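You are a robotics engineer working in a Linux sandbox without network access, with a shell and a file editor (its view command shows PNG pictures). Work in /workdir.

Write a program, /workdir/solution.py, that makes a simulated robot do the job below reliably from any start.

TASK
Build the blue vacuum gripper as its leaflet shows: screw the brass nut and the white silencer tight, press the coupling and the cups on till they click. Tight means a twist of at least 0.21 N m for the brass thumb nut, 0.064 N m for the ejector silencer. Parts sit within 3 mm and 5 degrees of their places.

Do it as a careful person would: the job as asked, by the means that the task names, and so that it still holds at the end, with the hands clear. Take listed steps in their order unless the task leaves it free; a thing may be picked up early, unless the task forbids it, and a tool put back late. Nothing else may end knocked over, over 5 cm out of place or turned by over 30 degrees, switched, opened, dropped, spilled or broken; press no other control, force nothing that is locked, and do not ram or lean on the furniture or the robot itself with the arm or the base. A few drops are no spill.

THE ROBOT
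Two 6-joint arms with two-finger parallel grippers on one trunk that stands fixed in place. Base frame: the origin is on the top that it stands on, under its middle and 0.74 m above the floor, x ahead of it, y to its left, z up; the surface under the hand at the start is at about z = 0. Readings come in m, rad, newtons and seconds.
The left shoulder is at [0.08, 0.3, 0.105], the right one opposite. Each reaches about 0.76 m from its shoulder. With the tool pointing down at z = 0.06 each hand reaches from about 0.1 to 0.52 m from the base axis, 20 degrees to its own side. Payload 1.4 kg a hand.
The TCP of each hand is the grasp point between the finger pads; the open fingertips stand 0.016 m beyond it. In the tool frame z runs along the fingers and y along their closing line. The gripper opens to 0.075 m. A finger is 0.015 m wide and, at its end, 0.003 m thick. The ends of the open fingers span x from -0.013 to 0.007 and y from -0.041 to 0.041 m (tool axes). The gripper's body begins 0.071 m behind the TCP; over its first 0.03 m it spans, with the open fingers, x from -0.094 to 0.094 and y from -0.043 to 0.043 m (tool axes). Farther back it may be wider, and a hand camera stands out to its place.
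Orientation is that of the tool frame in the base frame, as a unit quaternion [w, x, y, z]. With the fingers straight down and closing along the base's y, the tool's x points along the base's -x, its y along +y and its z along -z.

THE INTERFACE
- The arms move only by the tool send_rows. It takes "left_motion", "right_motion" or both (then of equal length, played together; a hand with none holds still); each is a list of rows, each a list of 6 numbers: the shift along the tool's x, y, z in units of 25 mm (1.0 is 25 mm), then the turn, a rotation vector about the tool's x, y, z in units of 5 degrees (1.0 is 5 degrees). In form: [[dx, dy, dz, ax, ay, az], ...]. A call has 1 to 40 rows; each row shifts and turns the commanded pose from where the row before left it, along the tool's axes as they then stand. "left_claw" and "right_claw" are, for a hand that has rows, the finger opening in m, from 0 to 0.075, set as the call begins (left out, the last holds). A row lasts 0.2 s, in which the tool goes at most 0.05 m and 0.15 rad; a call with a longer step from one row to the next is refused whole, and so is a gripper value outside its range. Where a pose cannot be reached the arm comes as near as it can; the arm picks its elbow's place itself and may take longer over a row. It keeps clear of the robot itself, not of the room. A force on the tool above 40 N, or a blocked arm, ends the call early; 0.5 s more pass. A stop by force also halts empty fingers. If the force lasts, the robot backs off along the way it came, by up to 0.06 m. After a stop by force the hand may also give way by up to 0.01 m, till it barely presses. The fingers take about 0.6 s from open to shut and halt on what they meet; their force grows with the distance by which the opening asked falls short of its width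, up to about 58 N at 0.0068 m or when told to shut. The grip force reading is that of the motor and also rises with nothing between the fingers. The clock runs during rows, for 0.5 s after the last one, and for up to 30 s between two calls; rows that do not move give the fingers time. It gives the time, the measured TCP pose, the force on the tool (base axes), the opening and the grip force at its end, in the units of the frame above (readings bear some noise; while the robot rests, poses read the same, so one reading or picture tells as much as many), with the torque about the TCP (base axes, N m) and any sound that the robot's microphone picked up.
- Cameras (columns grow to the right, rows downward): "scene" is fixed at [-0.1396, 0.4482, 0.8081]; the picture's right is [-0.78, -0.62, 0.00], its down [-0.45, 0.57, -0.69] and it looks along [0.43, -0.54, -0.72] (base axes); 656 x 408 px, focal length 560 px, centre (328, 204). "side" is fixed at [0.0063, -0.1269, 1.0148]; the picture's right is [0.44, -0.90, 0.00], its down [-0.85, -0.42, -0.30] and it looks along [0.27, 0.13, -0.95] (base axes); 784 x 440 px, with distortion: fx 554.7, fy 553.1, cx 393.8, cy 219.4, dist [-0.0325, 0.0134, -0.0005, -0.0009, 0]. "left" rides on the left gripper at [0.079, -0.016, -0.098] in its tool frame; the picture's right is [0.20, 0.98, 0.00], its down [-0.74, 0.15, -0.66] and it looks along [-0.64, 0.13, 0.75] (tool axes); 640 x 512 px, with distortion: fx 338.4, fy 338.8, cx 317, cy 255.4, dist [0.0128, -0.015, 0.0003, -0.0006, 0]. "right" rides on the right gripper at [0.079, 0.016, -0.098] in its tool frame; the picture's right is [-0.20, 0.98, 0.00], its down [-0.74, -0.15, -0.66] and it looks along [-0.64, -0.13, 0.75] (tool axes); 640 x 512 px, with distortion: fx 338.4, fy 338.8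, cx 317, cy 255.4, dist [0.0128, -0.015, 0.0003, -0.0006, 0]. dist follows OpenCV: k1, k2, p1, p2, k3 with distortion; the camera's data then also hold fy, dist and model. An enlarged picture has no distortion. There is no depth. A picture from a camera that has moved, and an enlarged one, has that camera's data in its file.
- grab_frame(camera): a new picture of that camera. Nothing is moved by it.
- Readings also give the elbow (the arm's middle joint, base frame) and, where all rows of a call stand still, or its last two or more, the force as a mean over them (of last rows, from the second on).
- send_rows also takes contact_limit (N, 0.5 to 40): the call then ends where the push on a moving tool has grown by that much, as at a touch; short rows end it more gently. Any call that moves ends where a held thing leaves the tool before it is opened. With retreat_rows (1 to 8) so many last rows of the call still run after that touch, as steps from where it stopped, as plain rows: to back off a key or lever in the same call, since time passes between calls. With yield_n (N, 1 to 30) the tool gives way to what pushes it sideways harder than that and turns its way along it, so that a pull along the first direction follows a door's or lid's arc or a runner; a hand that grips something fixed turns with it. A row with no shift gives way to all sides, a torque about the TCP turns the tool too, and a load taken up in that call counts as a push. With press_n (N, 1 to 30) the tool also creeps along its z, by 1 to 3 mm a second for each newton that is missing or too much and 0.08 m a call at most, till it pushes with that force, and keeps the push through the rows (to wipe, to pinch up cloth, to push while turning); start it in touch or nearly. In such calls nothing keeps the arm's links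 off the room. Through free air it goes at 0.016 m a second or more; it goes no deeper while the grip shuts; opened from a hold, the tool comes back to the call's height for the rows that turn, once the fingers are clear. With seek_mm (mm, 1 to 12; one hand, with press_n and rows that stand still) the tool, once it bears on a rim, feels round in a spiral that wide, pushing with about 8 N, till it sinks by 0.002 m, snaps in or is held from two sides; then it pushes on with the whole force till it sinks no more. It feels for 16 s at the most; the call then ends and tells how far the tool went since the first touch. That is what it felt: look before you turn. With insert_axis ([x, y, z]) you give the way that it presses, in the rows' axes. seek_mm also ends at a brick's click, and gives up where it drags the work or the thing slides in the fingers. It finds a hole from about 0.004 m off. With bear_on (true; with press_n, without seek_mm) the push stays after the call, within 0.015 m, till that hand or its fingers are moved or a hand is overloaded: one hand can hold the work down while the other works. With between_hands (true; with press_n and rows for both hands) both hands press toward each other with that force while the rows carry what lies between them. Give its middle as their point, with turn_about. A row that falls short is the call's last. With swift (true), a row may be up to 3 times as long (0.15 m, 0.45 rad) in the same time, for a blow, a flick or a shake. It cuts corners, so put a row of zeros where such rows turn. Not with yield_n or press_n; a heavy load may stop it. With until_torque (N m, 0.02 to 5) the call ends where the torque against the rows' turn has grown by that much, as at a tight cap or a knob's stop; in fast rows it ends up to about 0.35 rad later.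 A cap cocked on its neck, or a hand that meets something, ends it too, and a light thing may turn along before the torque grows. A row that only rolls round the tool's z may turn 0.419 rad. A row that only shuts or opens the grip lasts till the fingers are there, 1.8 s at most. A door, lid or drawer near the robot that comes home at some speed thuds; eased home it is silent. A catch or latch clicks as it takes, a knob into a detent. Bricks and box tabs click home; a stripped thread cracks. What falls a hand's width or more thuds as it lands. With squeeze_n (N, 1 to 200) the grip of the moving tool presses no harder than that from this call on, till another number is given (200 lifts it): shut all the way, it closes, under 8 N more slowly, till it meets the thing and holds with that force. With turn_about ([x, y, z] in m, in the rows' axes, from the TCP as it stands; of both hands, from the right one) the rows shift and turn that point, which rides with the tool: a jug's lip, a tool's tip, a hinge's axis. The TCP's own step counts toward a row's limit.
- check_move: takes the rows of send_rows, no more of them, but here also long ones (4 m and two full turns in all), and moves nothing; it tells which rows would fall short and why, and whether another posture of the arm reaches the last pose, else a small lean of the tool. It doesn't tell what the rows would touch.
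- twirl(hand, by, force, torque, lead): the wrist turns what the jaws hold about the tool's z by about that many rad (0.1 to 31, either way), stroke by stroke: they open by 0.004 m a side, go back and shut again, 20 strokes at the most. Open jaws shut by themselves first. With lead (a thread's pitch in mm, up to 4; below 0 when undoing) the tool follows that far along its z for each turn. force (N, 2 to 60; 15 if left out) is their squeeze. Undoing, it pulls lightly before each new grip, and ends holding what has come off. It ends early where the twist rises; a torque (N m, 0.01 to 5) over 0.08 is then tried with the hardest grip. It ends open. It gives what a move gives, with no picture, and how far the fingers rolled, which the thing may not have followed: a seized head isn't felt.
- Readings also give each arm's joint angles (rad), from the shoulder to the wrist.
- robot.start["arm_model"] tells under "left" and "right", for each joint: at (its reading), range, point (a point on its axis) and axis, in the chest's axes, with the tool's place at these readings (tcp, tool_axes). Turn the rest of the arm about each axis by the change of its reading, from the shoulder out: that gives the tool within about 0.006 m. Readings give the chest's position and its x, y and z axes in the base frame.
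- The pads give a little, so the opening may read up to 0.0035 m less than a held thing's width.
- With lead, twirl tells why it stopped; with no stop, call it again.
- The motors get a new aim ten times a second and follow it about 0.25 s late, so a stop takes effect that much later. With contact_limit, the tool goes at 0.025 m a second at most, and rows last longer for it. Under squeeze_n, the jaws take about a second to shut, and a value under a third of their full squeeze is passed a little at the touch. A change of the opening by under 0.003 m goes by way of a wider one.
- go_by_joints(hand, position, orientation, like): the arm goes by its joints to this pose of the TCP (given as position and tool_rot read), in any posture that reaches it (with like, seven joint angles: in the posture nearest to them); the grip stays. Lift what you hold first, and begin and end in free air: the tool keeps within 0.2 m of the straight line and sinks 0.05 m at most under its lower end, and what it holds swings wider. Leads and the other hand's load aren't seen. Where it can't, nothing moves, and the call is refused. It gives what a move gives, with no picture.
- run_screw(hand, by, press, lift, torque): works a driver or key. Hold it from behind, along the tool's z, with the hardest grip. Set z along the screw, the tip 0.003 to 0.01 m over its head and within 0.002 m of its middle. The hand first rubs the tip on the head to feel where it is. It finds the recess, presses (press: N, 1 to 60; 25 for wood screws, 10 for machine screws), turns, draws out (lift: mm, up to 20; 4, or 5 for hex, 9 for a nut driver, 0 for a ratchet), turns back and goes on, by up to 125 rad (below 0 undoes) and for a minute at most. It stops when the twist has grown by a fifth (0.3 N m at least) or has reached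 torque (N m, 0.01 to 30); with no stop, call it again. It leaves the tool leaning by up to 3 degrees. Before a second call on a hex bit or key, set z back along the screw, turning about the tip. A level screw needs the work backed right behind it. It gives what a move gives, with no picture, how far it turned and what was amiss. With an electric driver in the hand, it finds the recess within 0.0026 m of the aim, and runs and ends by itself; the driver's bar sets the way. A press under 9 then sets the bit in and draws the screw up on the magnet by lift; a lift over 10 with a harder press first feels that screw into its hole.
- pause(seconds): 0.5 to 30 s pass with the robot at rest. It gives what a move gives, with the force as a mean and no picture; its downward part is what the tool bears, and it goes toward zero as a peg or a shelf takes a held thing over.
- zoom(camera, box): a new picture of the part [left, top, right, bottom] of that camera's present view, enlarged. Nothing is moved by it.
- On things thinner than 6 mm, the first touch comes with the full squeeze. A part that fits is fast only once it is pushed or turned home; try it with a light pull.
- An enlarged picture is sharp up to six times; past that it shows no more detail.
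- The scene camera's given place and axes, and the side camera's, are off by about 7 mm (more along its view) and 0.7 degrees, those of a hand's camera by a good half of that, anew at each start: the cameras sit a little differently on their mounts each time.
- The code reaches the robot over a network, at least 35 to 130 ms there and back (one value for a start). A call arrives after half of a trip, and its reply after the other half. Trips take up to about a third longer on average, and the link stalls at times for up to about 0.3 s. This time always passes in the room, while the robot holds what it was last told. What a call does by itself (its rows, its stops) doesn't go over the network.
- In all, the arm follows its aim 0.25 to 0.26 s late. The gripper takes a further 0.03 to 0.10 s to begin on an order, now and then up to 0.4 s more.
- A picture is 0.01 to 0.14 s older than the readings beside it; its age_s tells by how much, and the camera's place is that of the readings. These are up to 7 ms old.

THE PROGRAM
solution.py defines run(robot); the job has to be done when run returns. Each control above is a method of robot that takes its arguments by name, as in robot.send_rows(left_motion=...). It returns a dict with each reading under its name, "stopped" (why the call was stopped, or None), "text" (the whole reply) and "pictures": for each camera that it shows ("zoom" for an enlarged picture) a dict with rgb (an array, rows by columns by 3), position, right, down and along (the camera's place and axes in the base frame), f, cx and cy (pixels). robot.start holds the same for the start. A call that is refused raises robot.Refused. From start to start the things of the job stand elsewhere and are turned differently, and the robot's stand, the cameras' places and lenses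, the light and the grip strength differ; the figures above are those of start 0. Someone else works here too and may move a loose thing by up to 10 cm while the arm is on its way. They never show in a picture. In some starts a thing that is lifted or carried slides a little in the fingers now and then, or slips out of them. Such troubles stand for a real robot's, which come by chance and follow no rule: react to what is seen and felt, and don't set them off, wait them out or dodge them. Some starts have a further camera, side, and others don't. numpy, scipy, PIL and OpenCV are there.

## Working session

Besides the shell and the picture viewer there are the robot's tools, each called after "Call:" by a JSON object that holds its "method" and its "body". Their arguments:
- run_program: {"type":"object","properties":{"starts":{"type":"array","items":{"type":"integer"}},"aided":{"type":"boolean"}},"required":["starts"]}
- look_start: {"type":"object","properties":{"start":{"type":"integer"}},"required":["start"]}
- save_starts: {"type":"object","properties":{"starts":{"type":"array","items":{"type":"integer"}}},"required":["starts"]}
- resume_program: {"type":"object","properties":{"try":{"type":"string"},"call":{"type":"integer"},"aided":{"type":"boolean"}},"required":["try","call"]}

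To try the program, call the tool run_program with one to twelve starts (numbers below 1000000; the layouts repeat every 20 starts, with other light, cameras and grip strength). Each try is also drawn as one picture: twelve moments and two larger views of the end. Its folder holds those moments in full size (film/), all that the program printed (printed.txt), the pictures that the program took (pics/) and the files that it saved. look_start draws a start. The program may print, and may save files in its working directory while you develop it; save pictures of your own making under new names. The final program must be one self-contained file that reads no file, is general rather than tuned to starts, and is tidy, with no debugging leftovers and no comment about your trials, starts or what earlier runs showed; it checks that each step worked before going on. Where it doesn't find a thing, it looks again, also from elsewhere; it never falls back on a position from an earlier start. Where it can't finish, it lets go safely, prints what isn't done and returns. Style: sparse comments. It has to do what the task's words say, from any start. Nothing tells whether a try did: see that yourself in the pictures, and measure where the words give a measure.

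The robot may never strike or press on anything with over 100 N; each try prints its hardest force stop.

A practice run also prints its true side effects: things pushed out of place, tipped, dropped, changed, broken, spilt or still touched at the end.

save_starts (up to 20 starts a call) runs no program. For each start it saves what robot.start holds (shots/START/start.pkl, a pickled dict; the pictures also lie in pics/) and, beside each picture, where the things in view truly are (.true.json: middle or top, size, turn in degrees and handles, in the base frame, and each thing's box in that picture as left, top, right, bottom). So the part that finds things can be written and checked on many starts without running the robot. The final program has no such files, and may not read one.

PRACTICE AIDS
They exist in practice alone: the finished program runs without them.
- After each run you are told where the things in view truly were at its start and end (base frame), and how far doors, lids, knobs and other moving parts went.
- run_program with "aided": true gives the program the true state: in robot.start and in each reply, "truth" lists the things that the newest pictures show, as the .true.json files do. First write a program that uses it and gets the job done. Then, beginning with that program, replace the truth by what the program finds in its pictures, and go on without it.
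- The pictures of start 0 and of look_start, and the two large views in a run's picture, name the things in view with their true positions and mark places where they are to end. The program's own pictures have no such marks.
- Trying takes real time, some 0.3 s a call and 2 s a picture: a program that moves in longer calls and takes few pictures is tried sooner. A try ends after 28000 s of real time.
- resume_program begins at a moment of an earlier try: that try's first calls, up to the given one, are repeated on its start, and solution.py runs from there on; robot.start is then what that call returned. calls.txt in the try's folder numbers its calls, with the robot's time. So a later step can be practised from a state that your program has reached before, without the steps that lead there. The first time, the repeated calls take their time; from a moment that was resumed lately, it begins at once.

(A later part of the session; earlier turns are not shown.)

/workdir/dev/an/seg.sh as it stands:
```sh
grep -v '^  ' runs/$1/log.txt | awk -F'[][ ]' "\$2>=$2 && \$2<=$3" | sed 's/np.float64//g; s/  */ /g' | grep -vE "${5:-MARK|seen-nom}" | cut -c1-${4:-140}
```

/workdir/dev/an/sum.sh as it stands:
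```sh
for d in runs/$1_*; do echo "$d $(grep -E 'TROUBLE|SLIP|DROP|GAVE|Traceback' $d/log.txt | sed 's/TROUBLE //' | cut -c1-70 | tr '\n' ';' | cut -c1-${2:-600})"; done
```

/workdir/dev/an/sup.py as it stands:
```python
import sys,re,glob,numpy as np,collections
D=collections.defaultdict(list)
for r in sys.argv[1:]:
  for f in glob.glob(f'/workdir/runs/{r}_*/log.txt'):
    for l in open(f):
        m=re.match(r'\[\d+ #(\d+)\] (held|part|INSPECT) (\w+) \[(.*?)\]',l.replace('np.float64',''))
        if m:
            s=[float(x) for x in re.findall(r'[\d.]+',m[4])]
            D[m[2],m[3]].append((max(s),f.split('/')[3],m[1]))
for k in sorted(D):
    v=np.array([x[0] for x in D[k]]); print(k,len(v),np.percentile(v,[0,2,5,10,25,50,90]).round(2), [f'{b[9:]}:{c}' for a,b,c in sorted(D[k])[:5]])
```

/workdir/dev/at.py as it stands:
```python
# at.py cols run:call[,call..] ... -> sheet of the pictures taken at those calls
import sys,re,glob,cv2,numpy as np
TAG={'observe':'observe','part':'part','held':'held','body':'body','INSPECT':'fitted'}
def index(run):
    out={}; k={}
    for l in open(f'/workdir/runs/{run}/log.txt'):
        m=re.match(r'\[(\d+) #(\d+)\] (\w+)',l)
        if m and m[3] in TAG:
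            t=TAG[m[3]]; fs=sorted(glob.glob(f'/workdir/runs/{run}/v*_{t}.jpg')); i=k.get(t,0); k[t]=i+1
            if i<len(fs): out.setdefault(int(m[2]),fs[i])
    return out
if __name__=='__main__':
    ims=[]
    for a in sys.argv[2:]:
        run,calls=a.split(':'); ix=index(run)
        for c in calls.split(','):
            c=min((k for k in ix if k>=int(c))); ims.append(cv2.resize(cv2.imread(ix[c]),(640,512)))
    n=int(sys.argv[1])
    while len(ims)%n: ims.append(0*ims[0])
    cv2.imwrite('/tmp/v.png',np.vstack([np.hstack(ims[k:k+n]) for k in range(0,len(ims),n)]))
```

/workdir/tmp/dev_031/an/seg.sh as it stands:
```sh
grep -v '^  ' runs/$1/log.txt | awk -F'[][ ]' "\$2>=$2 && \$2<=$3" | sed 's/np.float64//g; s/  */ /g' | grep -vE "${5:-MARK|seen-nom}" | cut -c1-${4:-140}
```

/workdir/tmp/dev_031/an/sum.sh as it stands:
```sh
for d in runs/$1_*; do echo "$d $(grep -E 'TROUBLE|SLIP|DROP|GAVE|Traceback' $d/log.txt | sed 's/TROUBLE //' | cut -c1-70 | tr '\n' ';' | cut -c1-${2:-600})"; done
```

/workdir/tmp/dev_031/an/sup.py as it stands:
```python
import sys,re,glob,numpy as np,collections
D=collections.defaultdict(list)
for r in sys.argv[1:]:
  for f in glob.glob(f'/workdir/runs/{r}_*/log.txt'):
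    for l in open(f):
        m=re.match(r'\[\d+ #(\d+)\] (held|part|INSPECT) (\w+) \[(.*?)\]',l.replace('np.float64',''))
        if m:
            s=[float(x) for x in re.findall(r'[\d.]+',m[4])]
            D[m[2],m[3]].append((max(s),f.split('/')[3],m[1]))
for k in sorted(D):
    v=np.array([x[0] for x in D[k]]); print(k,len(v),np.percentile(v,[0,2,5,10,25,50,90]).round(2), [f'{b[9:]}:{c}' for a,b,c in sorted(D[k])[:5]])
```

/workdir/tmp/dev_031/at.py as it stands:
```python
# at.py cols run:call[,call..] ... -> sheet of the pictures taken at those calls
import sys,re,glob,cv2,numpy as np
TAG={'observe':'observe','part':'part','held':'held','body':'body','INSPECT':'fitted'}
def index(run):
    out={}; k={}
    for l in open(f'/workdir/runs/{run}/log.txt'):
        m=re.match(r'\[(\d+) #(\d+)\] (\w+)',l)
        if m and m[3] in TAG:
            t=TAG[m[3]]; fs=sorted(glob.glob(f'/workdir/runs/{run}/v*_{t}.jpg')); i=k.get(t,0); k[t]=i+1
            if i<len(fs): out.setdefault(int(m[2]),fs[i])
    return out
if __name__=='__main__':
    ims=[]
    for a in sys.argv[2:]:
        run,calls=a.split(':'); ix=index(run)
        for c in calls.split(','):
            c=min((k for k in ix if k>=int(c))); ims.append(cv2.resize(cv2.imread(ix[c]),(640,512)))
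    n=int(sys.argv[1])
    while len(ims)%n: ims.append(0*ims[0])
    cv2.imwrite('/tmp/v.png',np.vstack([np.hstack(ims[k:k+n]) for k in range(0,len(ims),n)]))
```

Call:
{"method": "run_program", "body": {"starts": [136,137,138,139,140,141,142,143,144,145,146,147]}}

```text
start 136: the program ran to its end; ended at 702 s after 398 calls; force stops 0; side effects: none; picture: runs/031_start136/film.png
truly, at the start (base frame, m): cup stem middle [0.242, -0.117, 0.024], turned -112.0 degrees; cup stem middle [0.458, -0.151, 0.024], turned 20.0 degrees; cup stem middle [0.214, -0.171, 0.024], turned 23.0 degrees; cup stem middle [0.442, -0.047, 0.024], turned 40.0 degrees; clamp plate middle [0.387, -0.34, 0.005], turned -114.0 degrees; brass thumb nut middle [0.286, 0.003, 0.008], turned 81.0 degrees; ejector silencer middle [0.211, 0.075, 0.015], turned 50.0 degrees; hose coupling middle [0.192, -0.078, 0.012], turned -157.0 degrees; suction cup middle [0.281, -0.337, 0.012], turned -165.0 degrees; suction cup middle [0.478, 0.042, 0.012], turned -71.0 degrees; suction cup middle [0.194, -0.213, 0.012], turned -3.0 degrees; suction cup middle [0.148, -0.095, 0.012], turned -91.0 degrees; valve plate middle [0.36, 0.308, 0.005], turned -90.0 degrees; inlet filter middle [0.465, 0.23, 0.02], turned -90.0 degrees; pump diaphragm middle [0.468, 0.305, 0.007], turned -90.0 degrees; blue pump head middle [0.36, 0.22, 0.013], turned -90.0 degrees
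truly, at the end (base frame, m): cup stem middle [0.323, -0.11, 0.055], turned -128.0 degrees; cup stem middle [0.357, -0.2, 0.055], turned -71.0 degrees; cup stem middle [0.357, -0.11, 0.055], turned 22.0 degrees; cup stem middle [0.323, -0.2, 0.055], turned 174.0 degrees; clamp plate middle [0.34, -0.154, 0.053], turned -90.0 degrees; brass thumb nut middle [0.34, -0.155, 0.065], turned 102.0 degrees; ejector silencer middle [0.34, -0.241, 0.062], turned 99.0 degrees; hose coupling middle [0.34, -0.069, 0.059], turned 143.0 degrees; suction cup middle [0.357, -0.2, 0.083], turned -166.0 degrees; suction cup middle [0.357, -0.11, 0.083], turned -87.0 degrees; suction cup middle [0.323, -0.2, 0.083], turned 11.0 degrees; suction cup middle [0.323, -0.11, 0.083], turned -107.0 degrees; link pipe middle [0.235, 0.475, 0.013], turned -90.0 degrees; black thumb nut middle [0.235, 0.365, 0.008], turned -90.0 degrees; green lens middle [0.17, -0.555, 0.028], turned -90.0 degrees; black thumb nut middle [0.235, 0.308, 0.008], turned -90.0 degrees
The gripper is built.

start 137: the program ran to its end; ended at 851 s after 421 calls; force stops 0; side effects: none; picture: runs/031_start137/film.png
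truly, at the start (base frame, m): cup stem middle [0.262, 0.076, 0.024], turned 65.0 degrees; cup stem middle [0.106, -0.023, 0.024], turned 8.0 degrees; cup stem middle [0.248, 0.033, 0.024], turned 154.0 degrees; cup stem middle [0.249, -0.079, 0.024], turned -107.0 degrees; clamp plate middle [0.331, -0.257, 0.005], turned -71.0 degrees; brass thumb nut middle [0.236, 0.128, 0.008], turned -122.0 degrees; ejector silencer middle [0.304, 0.111, 0.015], turned -34.0 degrees; hose coupling middle [0.181, -0.238, 0.012], turned 170.0 degrees; suction cup middle [0.431, 0.056, 0.012], turned -46.0 degrees; suction cup middle [0.18, -0.117, 0.012], turned -169.0 degrees; suction cup middle [0.161, -0.058, 0.012], turned 95.0 degrees; suction cup middle [0.408, -0.197, 0.012], turned -116.0 degrees; blue pump head middle [0.36, 0.32, 0.013], turned -90.0 degrees; inlet filter middle [0.465, 0.33, 0.02], turned -90.0 degrees; valve plate middle [0.36, 0.408, 0.005], turned -90.0 degrees; pump diaphragm middle [0.468, 0.405, 0.007], turned -90.0 degrees
truly, at the end (base frame, m): cup stem middle [0.323, -0.01, 0.055], turned -27.0 degrees; cup stem middle [0.357, -0.01, 0.055], turned -128.0 degrees; cup stem middle [0.357, -0.1, 0.055], turned 108.0 degrees; cup stem middle [0.323, -0.1, 0.055], turned -106.0 degrees; clamp plate middle [0.34, -0.054, 0.053], turned 90.0 degrees; brass thumb nut middle [0.34, -0.055, 0.065], turned -176.0 degrees; ejector silencer middle [0.34, -0.141, 0.062], turned -96.0 degrees; hose coupling middle [0.34, 0.031, 0.059], turned 125.0 degrees; suction cup middle [0.323, -0.01, 0.083], turned -47.0 degrees; suction cup middle [0.357, -0.1, 0.083], turned 115.0 degrees; suction cup middle [0.357, -0.01, 0.083], turned 49.0 degrees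; suction cup middle [0.323, -0.1, 0.083], turned -132.0 degrees; green lens middle [0.17, -0.455, 0.028], turned -90.0 degrees; red bulb middle [0.08, -0.455, 0.014], turned -90.0 degrees; black thumb nut middle [0.235, 0.408, 0.008], turned -90.0 degrees; black thumb nut middle [0.235, 0.465, 0.008], turned -90.0 degrees
The gripper is built.

start 138: the program ran to its end; ended at 799 s after 412 calls; force stops 0; side effects: none; picture: runs/031_start138/film.png
truly, at the start (base frame, m): cup stem middle [0.227, 0.12, 0.024], turned 49.0 degrees; cup stem middle [0.403, -0.027, 0.024], turned 148.0 degrees; cup stem middle [0.327, 0.213, 0.024], turned -104.0 degrees; cup stem middle [0.171, -0.062, 0.024], turned 120.0 degrees; clamp plate middle [0.305, -0.294, 0.005], turned -21.0 degrees; brass thumb nut middle [0.136, -0.22, 0.008], turned 71.0 degrees; ejector silencer middle [0.275, 0.155, 0.015], turned -134.0 degrees; hose coupling middle [0.436, -0.357, 0.012], turned 84.0 degrees; suction cup middle [0.087, -0.098, 0.012], turned 73.0 degrees; suction cup middle [0.141, -0.013, 0.012], turned -26.0 degrees; suction cup middle [0.419, -0.212, 0.012], turned -144.0 degrees; suction cup middle [0.151, -0.16, 0.012], turned 100.0 degrees; inlet filter middle [0.415, 0.28, 0.02], turned -90.0 degrees; pump diaphragm middle [0.418, 0.355, 0.007], turned -90.0 degrees; blue pump head middle [0.31, 0.27, 0.013], turned -90.0 degrees; valve plate middle [0.31, 0.358, 0.005], turned -90.0 degrees
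truly, at the end (base frame, m): cup stem middle [0.273, -0.06, 0.055], turned -56.0 degrees; cup stem middle [0.307, -0.06, 0.055], turned 87.0 degrees; cup stem middle [0.273, -0.15, 0.055], turned 149.0 degrees; cup stem middle [0.306, -0.15, 0.055], turned 74.0 degrees; clamp plate middle [0.289, -0.105, 0.053], turned 90.0 degrees; brass thumb nut middle [0.29, -0.105, 0.065], turned -55.0 degrees; ejector silencer middle [0.289, -0.191, 0.062], turned 14.0 degrees; hose coupling middle [0.29, -0.019, 0.059], turned -96.0 degrees; suction cup middle [0.307, -0.06, 0.083], turned 43.0 degrees; suction cup middle [0.306, -0.15, 0.083], turned -87.0 degrees; suction cup middle [0.273, -0.15, 0.083], turned 155.0 degrees; suction cup middle [0.273, -0.06, 0.083], turned 101.0 degrees; black thumb nut middle [0.185, 0.415, 0.008], turned -90.0 degrees; green lens middle [0.12, -0.505, 0.028], turned -90.0 degrees; black thumb nut middle [0.185, 0.358, 0.008], turned -90.0 degrees; link pipe middle [0.185, 0.525, 0.013], turned -90.0 degrees
The gripper is built.

start 139: the program ran to its end; ended at 730 s after 408 calls; force stops 0; side effects: none; picture: runs/031_start139/film.png
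truly, at the start (base frame, m): cup stem middle [0.227, -0.093, 0.024], turned -37.0 degrees; cup stem middle [0.195, 0.018, 0.024], turned -139.0 degrees; cup stem middle [0.426, -0.28, 0.024], turned 133.0 degrees; cup stem middle [0.448, 0.103, 0.024], turned -95.0 degrees; clamp plate middle [0.384, -0.424, 0.005], turned -11.0 degrees; brass thumb nut middle [0.184, -0.254, 0.008], turned -148.0 degrees; ejector silencer middle [0.209, -0.187, 0.015], turned 107.0 degrees; hose coupling middle [0.134, -0.252, 0.012], turned 37.0 degrees; suction cup middle [0.377, -0.313, 0.012], turned -153.0 degrees; suction cup middle [0.279, 0.004, 0.012], turned 54.0 degrees; suction cup middle [0.164, -0.034, 0.012], turned 98.0 degrees; suction cup middle [0.472, -0.05, 0.012], turned -7.0 degrees; valve plate middle [0.36, 0.308, 0.005], turned -90.0 degrees; pump diaphragm middle [0.468, 0.305, 0.007], turned -90.0 degrees; inlet filter middle [0.465, 0.23, 0.02], turned -90.0 degrees; blue pump head middle [0.36, 0.22, 0.013], turned -90.0 degrees
truly, at the end (base frame, m): cup stem middle [0.357, -0.11, 0.055], turned -52.0 degrees; cup stem middle [0.323, -0.11, 0.055], turned -123.0 degrees; cup stem middle [0.357, -0.2, 0.055], turned 116.0 degrees; cup stem middle [0.323, -0.2, 0.055], turned -125.0 degrees; clamp plate middle [0.339, -0.154, 0.053], turned 90.0 degrees; brass thumb nut middle [0.34, -0.155, 0.065], turned -51.0 degrees; ejector silencer middle [0.34, -0.241, 0.062], turned 174.0 degrees; hose coupling middle [0.34, -0.069, 0.059], turned -125.0 degrees; suction cup middle [0.323, -0.2, 0.083], turned -122.0 degrees; suction cup middle [0.323, -0.11, 0.083], turned 24.0 degrees; suction cup middle [0.357, -0.11, 0.083], turned 8.0 degrees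; suction cup middle [0.357, -0.2, 0.083], turned -127.0 degrees; link pipe middle [0.235, 0.475, 0.013], turned -90.0 degrees; green lens middle [0.17, -0.555, 0.028], turned -90.0 degrees; red bulb middle [0.08, -0.555, 0.014], turned -90.0 degrees; black thumb nut middle [0.235, 0.308, 0.008], turned -90.0 degrees
The gripper is built.

start 140: the program ran to its end; ended at 781 s after 401 calls; force stops 0; side effects: none; picture: runs/031_start140/film.png
truly, at the start (base frame, m): cup stem middle [0.329, 0.22, 0.024], turned -32.0 degrees; cup stem middle [0.233, 0.092, 0.024], turned 35.0 degrees; cup stem middle [0.248, 0.187, 0.024], turned -68.0 degrees; cup stem middle [0.238, 0.01, 0.024], turned 177.0 degrees; clamp plate middle [0.411, -0.278, 0.005], turned -31.0 degrees; brass thumb nut middle [0.128, 0.021, 0.008], turned 23.0 degrees; ejector silencer middle [0.252, -0.095, 0.015], turned -82.0 degrees; hose coupling middle [0.294, -0.238, 0.012], turned 178.0 degrees; suction cup middle [0.437, -0.023, 0.012], turned 27.0 degrees; suction cup middle [0.463, -0.087, 0.012], turned 170.0 degrees; suction cup middle [0.154, -0.104, 0.012], turned 117.0 degrees; suction cup middle [0.466, -0.143, 0.012], turned -65.0 degrees; blue pump head middle [0.36, 0.32, 0.013], turned -90.0 degrees; inlet filter middle [0.465, 0.33, 0.02], turned -90.0 degrees; valve plate middle [0.36, 0.408, 0.005], turned -90.0 degrees; pump diaphragm middle [0.468, 0.405, 0.007], turned -90.0 degrees
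truly, at the end (base frame, m): cup stem middle [0.357, -0.1, 0.055], turned -62.0 degrees; cup stem middle [0.323, -0.01, 0.055], turned -71.0 degrees; cup stem middle [0.357, -0.01, 0.055], turned 26.0 degrees; cup stem middle [0.323, -0.1, 0.055], turned 162.0 degrees; clamp plate middle [0.339, -0.055, 0.053], turned 90.0 degrees; brass thumb nut middle [0.34, -0.055, 0.065], turned 22.0 degrees; ejector silencer middle [0.34, -0.141, 0.062], turned -68.0 degrees; hose coupling middle [0.34, 0.031, 0.059], turned 103.0 degrees; suction cup middle [0.323, -0.1, 0.083], turned 73.0 degrees; suction cup middle [0.357, -0.1, 0.083], turned 20.0 degrees; suction cup middle [0.357, -0.01, 0.083], turned 71.0 degrees; suction cup middle [0.323, -0.01, 0.083], turned -20.0 degrees; green lens middle [0.17, -0.455, 0.028], turned -90.0 degrees; red bulb middle [0.08, -0.455, 0.014], turned -90.0 degrees; black thumb nut middle [0.235, 0.465, 0.008], turned -90.0 degrees; black thumb nut middle [0.235, 0.408, 0.008], turned -90.0 degrees
The gripper is built.

start 141: the program ran to its end; ended at 777 s after 408 calls; force stops 0; side effects: none; picture: runs/031_start141/film.png
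truly, at the start (base frame, m): cup stem middle [0.205, -0.112, 0.024], turned 174.0 degrees; cup stem middle [0.436, -0.037, 0.024], turned -81.0 degrees; cup stem middle [0.208, -0.061, 0.024], turned 56.0 degrees; cup stem middle [0.257, -0.055, 0.024], turned 90.0 degrees; clamp plate middle [0.379, -0.27, 0.005], turned 1.0 degrees; brass thumb nut middle [0.339, -0.192, 0.008], turned -87.0 degrees; ejector silencer middle [0.127, 0.049, 0.015], turned 127.0 degrees; hose coupling middle [0.449, 0.016, 0.012], turned -44.0 degrees; suction cup middle [0.199, 0.045, 0.012], turned -56.0 degrees; suction cup middle [0.315, 0.243, 0.012], turned 94.0 degrees; suction cup middle [0.346, -0.342, 0.012], turned -74.0 degrees; suction cup middle [0.307, 0.076, 0.012], turned -100.0 degrees; blue pump head middle [0.36, 0.32, 0.013], turned -90.0 degrees; inlet filter middle [0.465, 0.33, 0.02], turned -90.0 degrees; valve plate middle [0.36, 0.408, 0.005], turned -90.0 degrees; pump diaphragm middle [0.468, 0.405, 0.007], turned -90.0 degrees
truly, at the end (base frame, m): cup stem middle [0.357, -0.01, 0.055], turned 68.0 degrees; cup stem middle [0.356, -0.1, 0.055], turned 173.0 degrees; cup stem middle [0.323, -0.01, 0.055], turned 9.0 degrees; cup stem middle [0.322, -0.1, 0.055], turned 74.0 degrees; clamp plate middle [0.339, -0.055, 0.053], turned 89.0 degrees; brass thumb nut middle [0.34, -0.055, 0.065], turned 46.0 degrees; ejector silencer middle [0.339, -0.141, 0.062], turned 156.0 degrees; hose coupling middle [0.341, 0.031, 0.059], turned -120.0 degrees; suction cup middle [0.356, -0.1, 0.083], turned -146.0 degrees; suction cup middle [0.357, -0.01, 0.083], turned 137.0 degrees; suction cup middle [0.323, -0.01, 0.083], turned 59.0 degrees; suction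 cup middle [0.322, -0.1, 0.083], turned 170.0 degrees; green lens middle [0.17, -0.455, 0.028], turned -90.0 degrees; red bulb middle [0.08, -0.455, 0.014], turned -90.0 degrees; black thumb nut middle [0.235, 0.465, 0.008], turned -90.0 degrees; terminal housing middle [0.11, -0.545, 0.026], turned -90.0 degrees
The gripper is built.

start 142: the program ran to its end; ended at 872 s after 433 calls; force stops 0; side effects: none; picture: runs/031_start142/film.png
truly, at the start (base frame, m): cup stem middle [0.255, 0.024, 0.024], turned 11.0 degrees; cup stem middle [0.419, -0.21, 0.024], turned 85.0 degrees; cup stem middle [0.165, 0.063, 0.024], turned -93.0 degrees; cup stem middle [0.228, 0.067, 0.024], turned -43.0 degrees; clamp plate middle [0.344, -0.261, 0.005], turned 72.0 degrees; brass thumb nut middle [0.147, -0.196, 0.008], turned 41.0 degrees; ejector silencer middle [0.125, -0.014, 0.015], turned 90.0 degrees; hose coupling middle [0.472, -0.247, 0.012], turned -95.0 degrees; suction cup middle [0.298, 0.178, 0.012], turned 39.0 degrees; suction cup middle [0.454, -0.12, 0.012], turned -171.0 degrees; suction cup middle [0.235, -0.077, 0.012], turned -151.0 degrees; suction cup middle [0.54, -0.258, 0.012], turned -173.0 degrees; blue pump head middle [0.36, 0.32, 0.013], turned -90.0 degrees; inlet filter middle [0.465, 0.33, 0.02], turned -90.0 degrees; valve plate middle [0.36, 0.408, 0.005], turned -90.0 degrees; pump diaphragm middle [0.468, 0.405, 0.007], turned -90.0 degrees
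truly, at the end (base frame, m): cup stem middle [0.323, -0.1, 0.055], turned -5.0 degrees; cup stem middle [0.323, -0.01, 0.055], turned -169.0 degrees; cup stem middle [0.357, -0.01, 0.055], turned 12.0 degrees; cup stem middle [0.357, -0.1, 0.055], turned -103.0 degrees; clamp plate middle [0.339, -0.055, 0.053], turned 90.0 degrees; brass thumb nut middle [0.34, -0.055, 0.065], turned 106.0 degrees; ejector silencer middle [0.34, -0.141, 0.062], turned 128.0 degrees; hose coupling middle [0.34, 0.031, 0.059], turned 100.0 degrees; suction cup middle [0.323, -0.01, 0.083], turned 101.0 degrees; suction cup middle [0.357, -0.1, 0.083], turned 85.0 degrees; suction cup middle [0.323, -0.1, 0.083], turned -168.0 degrees; suction cup middle [0.357, -0.01, 0.083], turned 125.0 degrees; green lens middle [0.17, -0.455, 0.028], turned -90.0 degrees; red bulb middle [0.08, -0.455, 0.014], turned -90.0 degrees; black thumb nut middle [0.235, 0.465, 0.008], turned -90.0 degrees; terminal housing middle [0.11, -0.545, 0.026], turned -90.0 degrees
The gripper is built.

start 143: the program ran to its end; ended at 1006 s after 517 calls; force stops 0; side effects: none; picture: runs/031_start143/film.png
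truly, at the start (base frame, m): cup stem middle [0.13, -0.19, 0.024], turned -62.0 degrees; cup stem middle [0.032, -0.147, 0.008], turned 58.0 degrees; cup stem middle [0.432, 0.094, 0.024], turned -82.0 degrees; cup stem middle [0.103, 0.02, 0.024], turned 150.0 degrees; clamp plate middle [0.209, -0.394, 0.005], turned -8.0 degrees; brass thumb nut middle [0.244, 0.125, 0.008], turned 97.0 degrees; ejector silencer middle [0.386, 0.038, 0.015], turned 167.0 degrees; hose coupling middle [0.136, -0.104, 0.012], turned -157.0 degrees; suction cup middle [0.345, 0.149, 0.012], turned -79.0 degrees; suction cup middle [0.17, 0.066, 0.012], turned 150.0 degrees; suction cup middle [0.199, -0.315, 0.012], turned -143.0 degrees; suction cup middle [0.274, -0.321, 0.012], turned 39.0 degrees; pump diaphragm middle [0.368, 0.305, 0.007], turned -90.0 degrees; inlet filter middle [0.365, 0.23, 0.02], turned -90.0 degrees; vacuum gripper leaflet middle [0.491, -0.216, 0.133], turned -89.0 degrees; valve plate middle [0.26, 0.308, 0.005], turned -90.0 degrees
truly, at the end (base frame, m): cup stem middle [0.257, -0.2, 0.055], turned -47.0 degrees; cup stem middle [0.222, -0.2, 0.055], turned -57.0 degrees; cup stem middle [0.258, -0.11, 0.055], turned -172.0 degrees; cup stem middle [0.224, -0.11, 0.055], turned 120.0 degrees; clamp plate middle [0.24, -0.155, 0.053], turned 89.0 degrees; brass thumb nut middle [0.24, -0.155, 0.065], turned 16.0 degrees; ejector silencer middle [0.239, -0.241, 0.062], turned 163.0 degrees; hose coupling middle [0.242, -0.069, 0.059], turned 175.0 degrees; suction cup middle [0.224, -0.11, 0.083], turned -169.0 degrees; suction cup middle [0.222, -0.2, 0.083], turned 77.0 degrees; suction cup middle [0.257, -0.2, 0.083], turned -69.0 degrees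; suction cup middle [0.258, -0.11, 0.083], turned 85.0 degrees; link pipe middle [0.135, 0.475, 0.013], turned -90.0 degrees; pump drive middle [0.24, 0.475, 0.05], turned -90.0 degrees; green lens middle [0.07, -0.555, 0.028], turned -90.0 degrees; valve plate middle [0.26, 0.308, 0.005], turned -90.0 degrees
The gripper is built.

start 144: the program ran to its end; ended at 750 s after 401 calls; force stops 0; side effects: none; picture: runs/031_start144/film.png
truly, at the start (base frame, m): cup stem middle [0.463, 0.123, 0.024], turned 160.0 degrees; cup stem middle [0.27, 0.088, 0.024], turned 68.0 degrees; cup stem middle [0.18, -0.216, 0.024], turned -136.0 degrees; cup stem middle [0.48, -0.063, 0.024], turned -135.0 degrees; clamp plate middle [0.332, -0.426, 0.005], turned -45.0 degrees; brass thumb nut middle [0.16, -0.133, 0.008], turned 108.0 degrees; ejector silencer middle [0.312, -0.022, 0.015], turned 55.0 degrees; hose coupling middle [0.441, -0.038, 0.012], turned 92.0 degrees; suction cup middle [0.222, -0.154, 0.012], turned -169.0 degrees; suction cup middle [0.437, -0.305, 0.012], turned -57.0 degrees; suction cup middle [0.454, -0.21, 0.012], turned -137.0 degrees; suction cup middle [0.186, -0.025, 0.012], turned -95.0 degrees; valve plate middle [0.36, 0.308, 0.005], turned -90.0 degrees; inlet filter middle [0.465, 0.23, 0.02], turned -90.0 degrees; pump diaphragm middle [0.468, 0.305, 0.007], turned -90.0 degrees; blue pump head middle [0.36, 0.22, 0.013], turned -90.0 degrees
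truly, at the end (base frame, m): cup stem middle [0.323, -0.2, 0.055], turned 116.0 degrees; cup stem middle [0.357, -0.11, 0.055], turned -52.0 degrees; cup stem middle [0.323, -0.11, 0.055], turned -91.0 degrees; cup stem middle [0.357, -0.2, 0.055], turned -176.0 degrees; clamp plate middle [0.34, -0.155, 0.053], turned 90.0 degrees; brass thumb nut middle [0.34, -0.155, 0.065], turned 118.0 degrees; ejector silencer middle [0.34, -0.241, 0.062], turned 108.0 degrees; hose coupling middle [0.34, -0.069, 0.059], turned 17.0 degrees; suction cup middle [0.323, -0.2, 0.083], turned 177.0 degrees; suction cup middle [0.323, -0.11, 0.083], turned -72.0 degrees; suction cup middle [0.357, -0.2, 0.083], turned 162.0 degrees; suction cup middle [0.357, -0.11, 0.083], turned 176.0 degrees; link pipe middle [0.235, 0.475, 0.013], turned -90.0 degrees; black thumb nut middle [0.235, 0.365, 0.008], turned -90.0 degrees; green lens middle [0.17, -0.555, 0.028], turned -90.0 degrees; black thumb nut middle [0.235, 0.308, 0.008], turned -90.0 degrees
The gripper is built.

start 145: the program ran to its end; ended at 831 s after 446 calls; force stops 0; side effects: none; picture: runs/031_start145/film.png
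truly, at the start (base frame, m): cup stem middle [0.297, 0.108, 0.024], turned -174.0 degrees; cup stem middle [0.308, -0.211, 0.024], turned 110.0 degrees; cup stem middle [0.19, -0.048, 0.024], turned -176.0 degrees; cup stem middle [0.387, 0.223, 0.024], turned -35.0 degrees; clamp plate middle [0.461, -0.349, 0.005], turned -94.0 degrees; brass thumb nut middle [0.223, -0.263, 0.008], turned 86.0 degrees; ejector silencer middle [0.153, -0.069, 0.015], turned 112.0 degrees; hose coupling middle [0.314, -0.263, 0.012], turned -174.0 degrees; suction cup middle [0.234, -0.003, 0.012], turned 101.0 degrees; suction cup middle [0.466, -0.019, 0.012], turned 9.0 degrees; suction cup middle [0.372, -0.208, 0.012], turned 5.0 degrees; suction cup middle [0.129, -0.167, 0.012], turned 71.0 degrees; blue pump head middle [0.36, 0.32, 0.013], turned -90.0 degrees; inlet filter middle [0.465, 0.33, 0.02], turned -90.0 degrees; valve plate middle [0.36, 0.408, 0.005], turned -90.0 degrees; pump diaphragm middle [0.468, 0.405, 0.007], turned -90.0 degrees
truly, at the end (base frame, m): cup stem middle [0.323, -0.01, 0.055], turned -144.0 degrees; cup stem middle [0.357, -0.1, 0.055], turned 170.0 degrees; cup stem middle [0.323, -0.1, 0.055], turned -176.0 degrees; cup stem middle [0.357, -0.01, 0.055], turned 11.0 degrees; clamp plate middle [0.339, -0.054, 0.053], turned 90.0 degrees; brass thumb nut middle [0.34, -0.055, 0.065], turned -177.0 degrees; ejector silencer middle [0.34, -0.141, 0.062], turned 148.0 degrees; hose coupling middle [0.34, 0.031, 0.059], turned -24.0 degrees; suction cup middle [0.323, -0.1, 0.083], turned 11.0 degrees; suction cup middle [0.323, -0.01, 0.083], turned 168.0 degrees; suction cup middle [0.357, -0.1, 0.083], turned -25.0 degrees;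 suction cup middle [0.357, -0.01, 0.083], turned 72.0 degrees; green lens middle [0.17, -0.455, 0.028], turned -90.0 degrees; black thumb nut middle [0.235, 0.408, 0.008], turned -90.0 degrees; black thumb nut middle [0.235, 0.465, 0.008], turned -90.0 degrees; red bulb middle [0.08, -0.455, 0.014], turned -90.0 degrees
The gripper is built.

start 146: the program ran to its end; ended at 778 s after 412 calls; force stops 0; side effects: none; picture: runs/031_start146/film.png
truly, at the start (base frame, m): cup stem middle [0.18, -0.017, 0.024], turned -132.0 degrees; cup stem middle [0.209, 0.11, 0.024], turned 84.0 degrees; cup stem middle [0.292, 0.16, 0.024], turned -66.0 degrees; cup stem middle [0.182, -0.09, 0.024], turned -40.0 degrees; clamp plate middle [0.236, -0.344, 0.005], turned 150.0 degrees; brass thumb nut middle [0.078, -0.167, 0.008], turned 103.0 degrees; ejector silencer middle [0.201, -0.205, 0.015], turned 33.0 degrees; hose coupling middle [0.41, -0.096, 0.012], turned 16.0 degrees; suction cup middle [0.407, 0.05, 0.012], turned -54.0 degrees; suction cup middle [0.192, -0.142, 0.012], turned 161.0 degrees; suction cup middle [0.123, -0.044, 0.012], turned -127.0 degrees; suction cup middle [0.386, -0.336, 0.012], turned -172.0 degrees; inlet filter middle [0.415, 0.28, 0.02], turned -90.0 degrees; pump diaphragm middle [0.418, 0.355, 0.007], turned -90.0 degrees; blue pump head middle [0.31, 0.27, 0.013], turned -90.0 degrees; valve plate middle [0.31, 0.358, 0.005], turned -90.0 degrees
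truly, at the end (base frame, m): cup stem middle [0.273, -0.06, 0.055], turned -147.0 degrees; cup stem middle [0.307, -0.06, 0.055], turned 173.0 degrees; cup stem middle [0.307, -0.15, 0.055], turned -110.0 degrees; cup stem middle [0.273, -0.15, 0.055], turned -70.0 degrees; clamp plate middle [0.289, -0.105, 0.053], turned -90.0 degrees; brass thumb nut middle [0.29, -0.105, 0.065], turned 134.0 degrees; ejector silencer middle [0.29, -0.191, 0.062], turned 38.0 degrees; hose coupling middle [0.29, -0.019, 0.059], turned -14.0 degrees; suction cup middle [0.307, -0.15, 0.083], turned 22.0 degrees; suction cup middle [0.273, -0.15, 0.083], turned 115.0 degrees; suction cup middle [0.273, -0.06, 0.083], turned -156.0 degrees; suction cup middle [0.307, -0.06, 0.083], turned -96.0 degrees; green lens middle [0.12, -0.505, 0.028], turned -90.0 degrees; black thumb nut middle [0.185, 0.358, 0.008], turned -90.0 degrees; link pipe middle [0.185, 0.525, 0.013], turned -90.0 degrees; pump drive middle [0.29, 0.525, 0.05], turned -90.0 degrees
The gripper is built.

start 147: the program ran to its end; ended at 714 s after 389 calls; force stops 0; side effects: none; picture: runs/031_start147/film.png
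truly, at the start (base frame, m): cup stem middle [0.379, -0.074, 0.024], turned 148.0 degrees; cup stem middle [0.203, -0.317, 0.024], turned 23.0 degrees; cup stem middle [0.193, -0.059, 0.024], turned 158.0 degrees; cup stem middle [0.158, -0.213, 0.024], turned 168.0 degrees; clamp plate middle [0.365, -0.329, 0.005], turned -30.0 degrees; brass thumb nut middle [0.246, 0.018, 0.008], turned 108.0 degrees; ejector silencer middle [0.273, -0.349, 0.015], turned 31.0 degrees; hose coupling middle [0.197, -0.182, 0.012], turned -33.0 degrees; suction cup middle [0.205, -0.122, 0.012], turned 88.0 degrees; suction cup middle [0.113, -0.1, 0.012], turned 44.0 degrees; suction cup middle [0.045, -0.116, 0.012], turned 134.0 degrees; suction cup middle [0.303, -0.467, 0.012], turned 100.0 degrees; pump diaphragm middle [0.418, 0.305, 0.007], turned -90.0 degrees; inlet filter middle [0.415, 0.23, 0.02], turned -90.0 degrees; valve plate middle [0.31, 0.308, 0.005], turned -90.0 degrees; blue pump head middle [0.31, 0.22, 0.013], turned -90.0 degrees
truly, at the end (base frame, m): cup stem middle [0.273, -0.11, 0.055], turned 101.0 degrees; cup stem middle [0.307, -0.2, 0.055], turned 99.0 degrees; cup stem middle [0.307, -0.11, 0.055], turned 143.0 degrees; cup stem middle [0.273, -0.2, 0.055], turned -162.0 degrees; clamp plate middle [0.289, -0.156, 0.053], turned 90.0 degrees; brass thumb nut middle [0.29, -0.155, 0.065], turned 104.0 degrees; ejector silencer middle [0.29, -0.241, 0.062], turned 142.0 degrees; hose coupling middle [0.291, -0.069, 0.059], turned -48.0 degrees; suction cup middle [0.273, -0.2, 0.083], turned -46.0 degrees; suction cup middle [0.307, -0.2, 0.083], turned -32.0 degrees; suction cup middle [0.273, -0.11, 0.083], turned 119.0 degrees;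 suction cup middle [0.307, -0.11, 0.083], turned 115.0 degrees; link pipe middle [0.185, 0.475, 0.013], turned -90.0 degrees; black thumb nut middle [0.185, 0.365, 0.008], turned -90.0 degrees; pump drive middle [0.29, 0.475, 0.05], turned -90.0 degrees; green lens middle [0.12, -0.555, 0.028], turned -90.0 degrees
The gripper is built.
```

```bash
cd /workdir; sh dev/an/sum.sh 031 | cut -c1-260; python dev/an/pecks.py 031; python dev/an/sup.py 031 | cut -c1-150; cat runs/031_*/texts.txt | grep -oiE "heard[^|]*" | sed 's/[0-9.]\+/N/g' | sort | uniq -c | sort -rn | head
```

```text
runs/031_start136 
runs/031_start137 [328 #158] the nut cannot be fitted as it is held;
runs/031_start138 
runs/031_start139 [549 #290] the coupling is not where it was seen;[557 #295] the coupling needs another grip;
runs/031_start140 
runs/031_start141 
runs/031_start142 
runs/031_start143 [231 #120] the stem needs another grip;[291 #145] the stem is not where it was seen;[418 #209] the nut cannot be fitted as it is held;
runs/031_start144 
runs/031_start145 [221 #129] the plate is not where it was seen;[232 #133] no free way for the right arm;[232 #133] no hand can take the plate;[256 #145] the right arm was stopped: stopped in row 11 (right hand): ;
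runs/031_start146 
runs/031_start147 
stem right 33 pecks [25  5  3] last mean [0.3 0.3 5.6] sd [0.5 0.6 1.2]
stem left 15 pecks [9 4 0 2] last mean [-0.2 -0.   3.8] sd [0.8 0.8 2.4]
plate right 12 pecks [0 1 7 1 2 1] last mean [-0.2 -0.5 11.6] sd [0.5 0.8 1.7]
nut right 12 pecks [7 3 0 1 0 0 1] last mean [0.4 0.  7.3] sd [0.7 0.8 0.7]
silencer right 12 pecks [12] last mean [0.4 0.5 3.3] sd [0.5 0.5 0.6]
coupling right 11 pecks [11] last mean [0.6 0.  6.4] sd [0.6 0.6 0.5]
coupling left 1 pecks [1] last mean [0.3 0.  7.6] sd [0. 0. 0.]
cup right 43 pecks [35  5  1  0  1  0  0  0  1] last mean [0.2 0.1 2.1] sd [0.4 0.5 1.2]
cup left 5 pecks [2 0 0 1 0 0 0 0 2] last mean [ 0.2 -0.4  3.4] sd [1.3 0.9 0.7]
031_start137 plate right axis 0 n 6 [-0.2 -1.3 13.2] [-0.7  0.6  0.5]
031_start138 nut right axis 1 n 7 [2.2 0.9 9. ] None
031_start140 plate right axis 0 n 5 [-0.8 -1.2 10.2] [-0.8  0.1  0.7]
031_start140 cup right axis 0 n 5 [ 0.3 -0.9  3.7] [-0.  -1.2 -0.8]
031_start141 plate right axis -1 n 5 [-0.5 -1.9 14.4] [-0.7  0.4  0.3]
031_start142 cup right axis -29 n 22 [ 0.8 -0.1  2.1] [ 1.8 -1.1 -1.2]
031_start143 cup left axis 9 n 22 [ 2.4 -0.2  2.1] [-1.   0.3 -0. ]
031_start145 cup left axis -1 n 13 [-0.2 -2.1  3.8] [-0.6 -1.6 -0.4]
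('INSPECT', 'coupling') 12 [0.79 0.79 0.8  0.81 0.82 0.84 0.91] ['136:308', '141:319', '144:311', '142:311', '137:332']
('INSPECT', 'cup') 48 [0.62 0.64 0.64 0.66 0.69 0.73 0.81] ['137:378', '140:378', '141:343', '137:420', '142:333']
('INSPECT', 'nut') 94 [0.53 0.55 0.58 0.6  0.62 0.66 0.75] ['137:198', '137:189', '142:191', '142:232', '136:177']
('INSPECT', 'plate') 12 [0.64 0.69 0.77 0.88 0.9  0.92 0.94] ['145:171', '137:147', '138:146', '143:198', '146:156']
('INSPECT', 'silencer') 59 [0.68 0.68 0.69 0.72 0.74 0.79 0.86] ['136:285', '141:295', '137:308', '144:261', '147:275']
('INSPECT', 'stem') 48 [0.65 0.65 0.66 0.69 0.74 0.79 0.9 ] ['137:76', '140:112', '137:120', '140:92', '141:117']
('held', 'coupling') 36 [0.78 0.82 0.83 0.84 0.87 0.92 0.96] ['142:303', '137:322', '138:318', '144:303', '137:324']
('held', 'cup') 153 [0.5  0.63 0.66 0.68 0.73 0.82 0.98] ['144:322', '145:375', '142:327', '136:347', '142:415']
('held', 'nut') 41 [0.46 0.48 0.54 0.59 0.67 0.76 0.86] ['138:160', '138:156', '138:162', '138:168', '143:232']
('held', 'plate') 37 [0.73 0.78 0.8  0.83 0.88 0.92 0.95] ['139:130', '145:144', '146:142', '144:123', '137:130']
('held', 'silencer') 36 [0.72 0.74 0.76 0.76 0.8  0.85 0.92] ['140:240', '141:251', '141:253', '144:244', '137:270']
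('held', 'stem') 148 [0.28 0.6  0.62 0.68 0.73 0.78 0.88] ['143:106', '143:110', '143:132', '137:47', '144:35']
('part', 'coupling') 15 [0.   0.06 0.15 0.43 0.78 0.86 0.93] ['139:289', '139:293', '140:285', '145:320', '137:311']
('part', 'cup') 49 [0.34 0.57 0.7  0.86 0.91 0.93 0.96] ['136:377', '147:327', '147:304', '142:386', '143:470']
('part', 'nut') 15 [0.36 0.45 0.59 0.72 0.78 0.82 0.88] ['138:149', '136:141', '142:156', '137:170', '139:148']
('part', 'plate') 15 [0.11 0.17 0.25 0.51 0.86 0.94 0.98] ['145:128', '146:134', '139:123', '145:137', '147:116']
('part', 'silencer') 12 [0.77 0.77 0.78 0.79 0.8  0.82 0.89] ['142:235', '137:258', '145:261', '140:228', '141:240']
('part', 'stem') 52 [0.06 0.6  0.65 0.67 0.72 0.76 0.86] ['143:144', '137:100', '144:29', '141:33', '144:70']
     60 heard: snap
```

```bash
cd /workdir && sh dev/an/seg.sh 031_start137 315 330 170 'MARK|seen-nom|observe'; echo; sh dev/an/seg.sh 031_start143 405 420 170 'MARK|seen-nom|observe';  echo; sh dev/an/seg.sh 031_start145 210 275 170 'MARK|seen-nom'; grep -A0 "stopped in row" runs/031_start145/texts.txt | cut -c1-400
```

```text
[325 #155] in tool [-0.3 -1. -3.3 5. -3.7 -3.2]
[328 #158] held nut [0.93, 0.93, 0.93] 2 82 [ 0.1 0. 17.8]mm [0.3 0. 0.3 1. 2.2 0. ] axis [2. 1.]
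[328 #158] TROUBLE the nut cannot be fitted as it is held

[407 #202] part nut [0.85, 0.33] 93 [238.3 124.6 1.3]mm [-0.3 -0.7 1.3 1.6 1.8 0. ]
[415 #206] in tool [ 0.2 -1.2 -3.4 6.7 0.1 -2.2]
[418 #209] held nut [0.75, 0.76, 0.76] 2 65 [-0.4 -0. 17.2]mm [ -1.1 -0. -1. 0.7 -14. 0. ] axis [12.1 0.7]
[418 #209] TROUBLE the nut cannot be fitted as it is held

[221 #128] part plate [0.11, 0.04, 0.04] 26 [ 461.5 -348.1 4.9]mm [ 1.7 2. 2.9 0. -0.1 -6. ]
[221 #129] observe right 238 ['cup0', 'cou0', 'rac0', 'cup0', 'cup0', 'sil0', 'cup0', 'nut0']
[221 #129] TROUBLE the plate is not where it was seen
[232 #133] observe right 272 ['cup0', 'cou0', 'rac0', 'cup0', 'cup0', 'sil0', 'cup0', 'nut0', 'pla0']
[232 #133] PLAN plate direct [ 517.2 -397.2 3.7]mm right 7.9 tilt 0 None
[232 #133] TROUBLE no free way for the right arm
[232 #133] TROUBLE no hand can take the plate
[238 #135] observe right 259 ['cup0', 'cou0', 'rac0', 'cup0', 'cup0', 'sil0', 'cup0', 'nut0', 'pla0']
[238 #135] PLAN plate direct [ 518.8 -398.1 4.5]mm right 11.3 tilt 10 None
[243 #137] part plate [0.21, 0.13, 0.85] 198 [ 518.1 -397.3 3.7]mm [ -0.6 0.8 3.7 -12.1 -2.8 -85.7]
[243 #138] observe right 259 ['cup0', 'cou0', 'rac0', 'cup0', 'cup0', 'sil0', 'cup0', 'nut0', 'pla1']
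[250 #141] in tool [-0.6 -0.6 -1.7 -0.3 -0.5 -4.6]
[253 #144] held plate [0.7, 0.8, 0.8] 2 172 [ 3.3 -0. 18.4]mm [ 1.6 -0. 0.5 -4. -0.1 -4.5] axis [-173. -3.2]
[256 #145] TROUBLE the right arm was stopped: stopped in row 11 (right hand): the held thing left the tool; the commanded pose is now the measured one
[260 #148] observe right 280 ['cup0', 'cou0', 'rac0', 'cup0', 'cup0', 'sil0', 'cup0', 'nut0', 'pla0']
[260 #148] PLAN plate direct [ 465.6 -291.7 3.5]mm right 8.5 tilt 0 None
[266 #151] part plate [0.89] 206 [ 466.3 -289.5 2.2]mm [ 0.6 2.2 3.2 -6.3 -1.5 -0.1]
[266 #152] observe right 274 ['cup0', 'cou0', 'rac0', 'cup0', 'cup0', 'sil0', 'cup0', 'nut0', 'pla0']
[274 #155] in tool [ 0.4 -1.2 1.5 4.4 5.2 -1.5]
#145 send_rows {'right_motion': 37} right joints allow a turn about the tool's z of: [1.047, -3.142] | stopped in row 11 (right hand): the held thing left the tool; the commanded pose is now the measured one
```

```bash
cd /workdir && python dev/at.py 3 031_start137:158 031_start143:209 031_start138:149,156,160,168 031_start145:128,129,137
```

```text
(no output)
```

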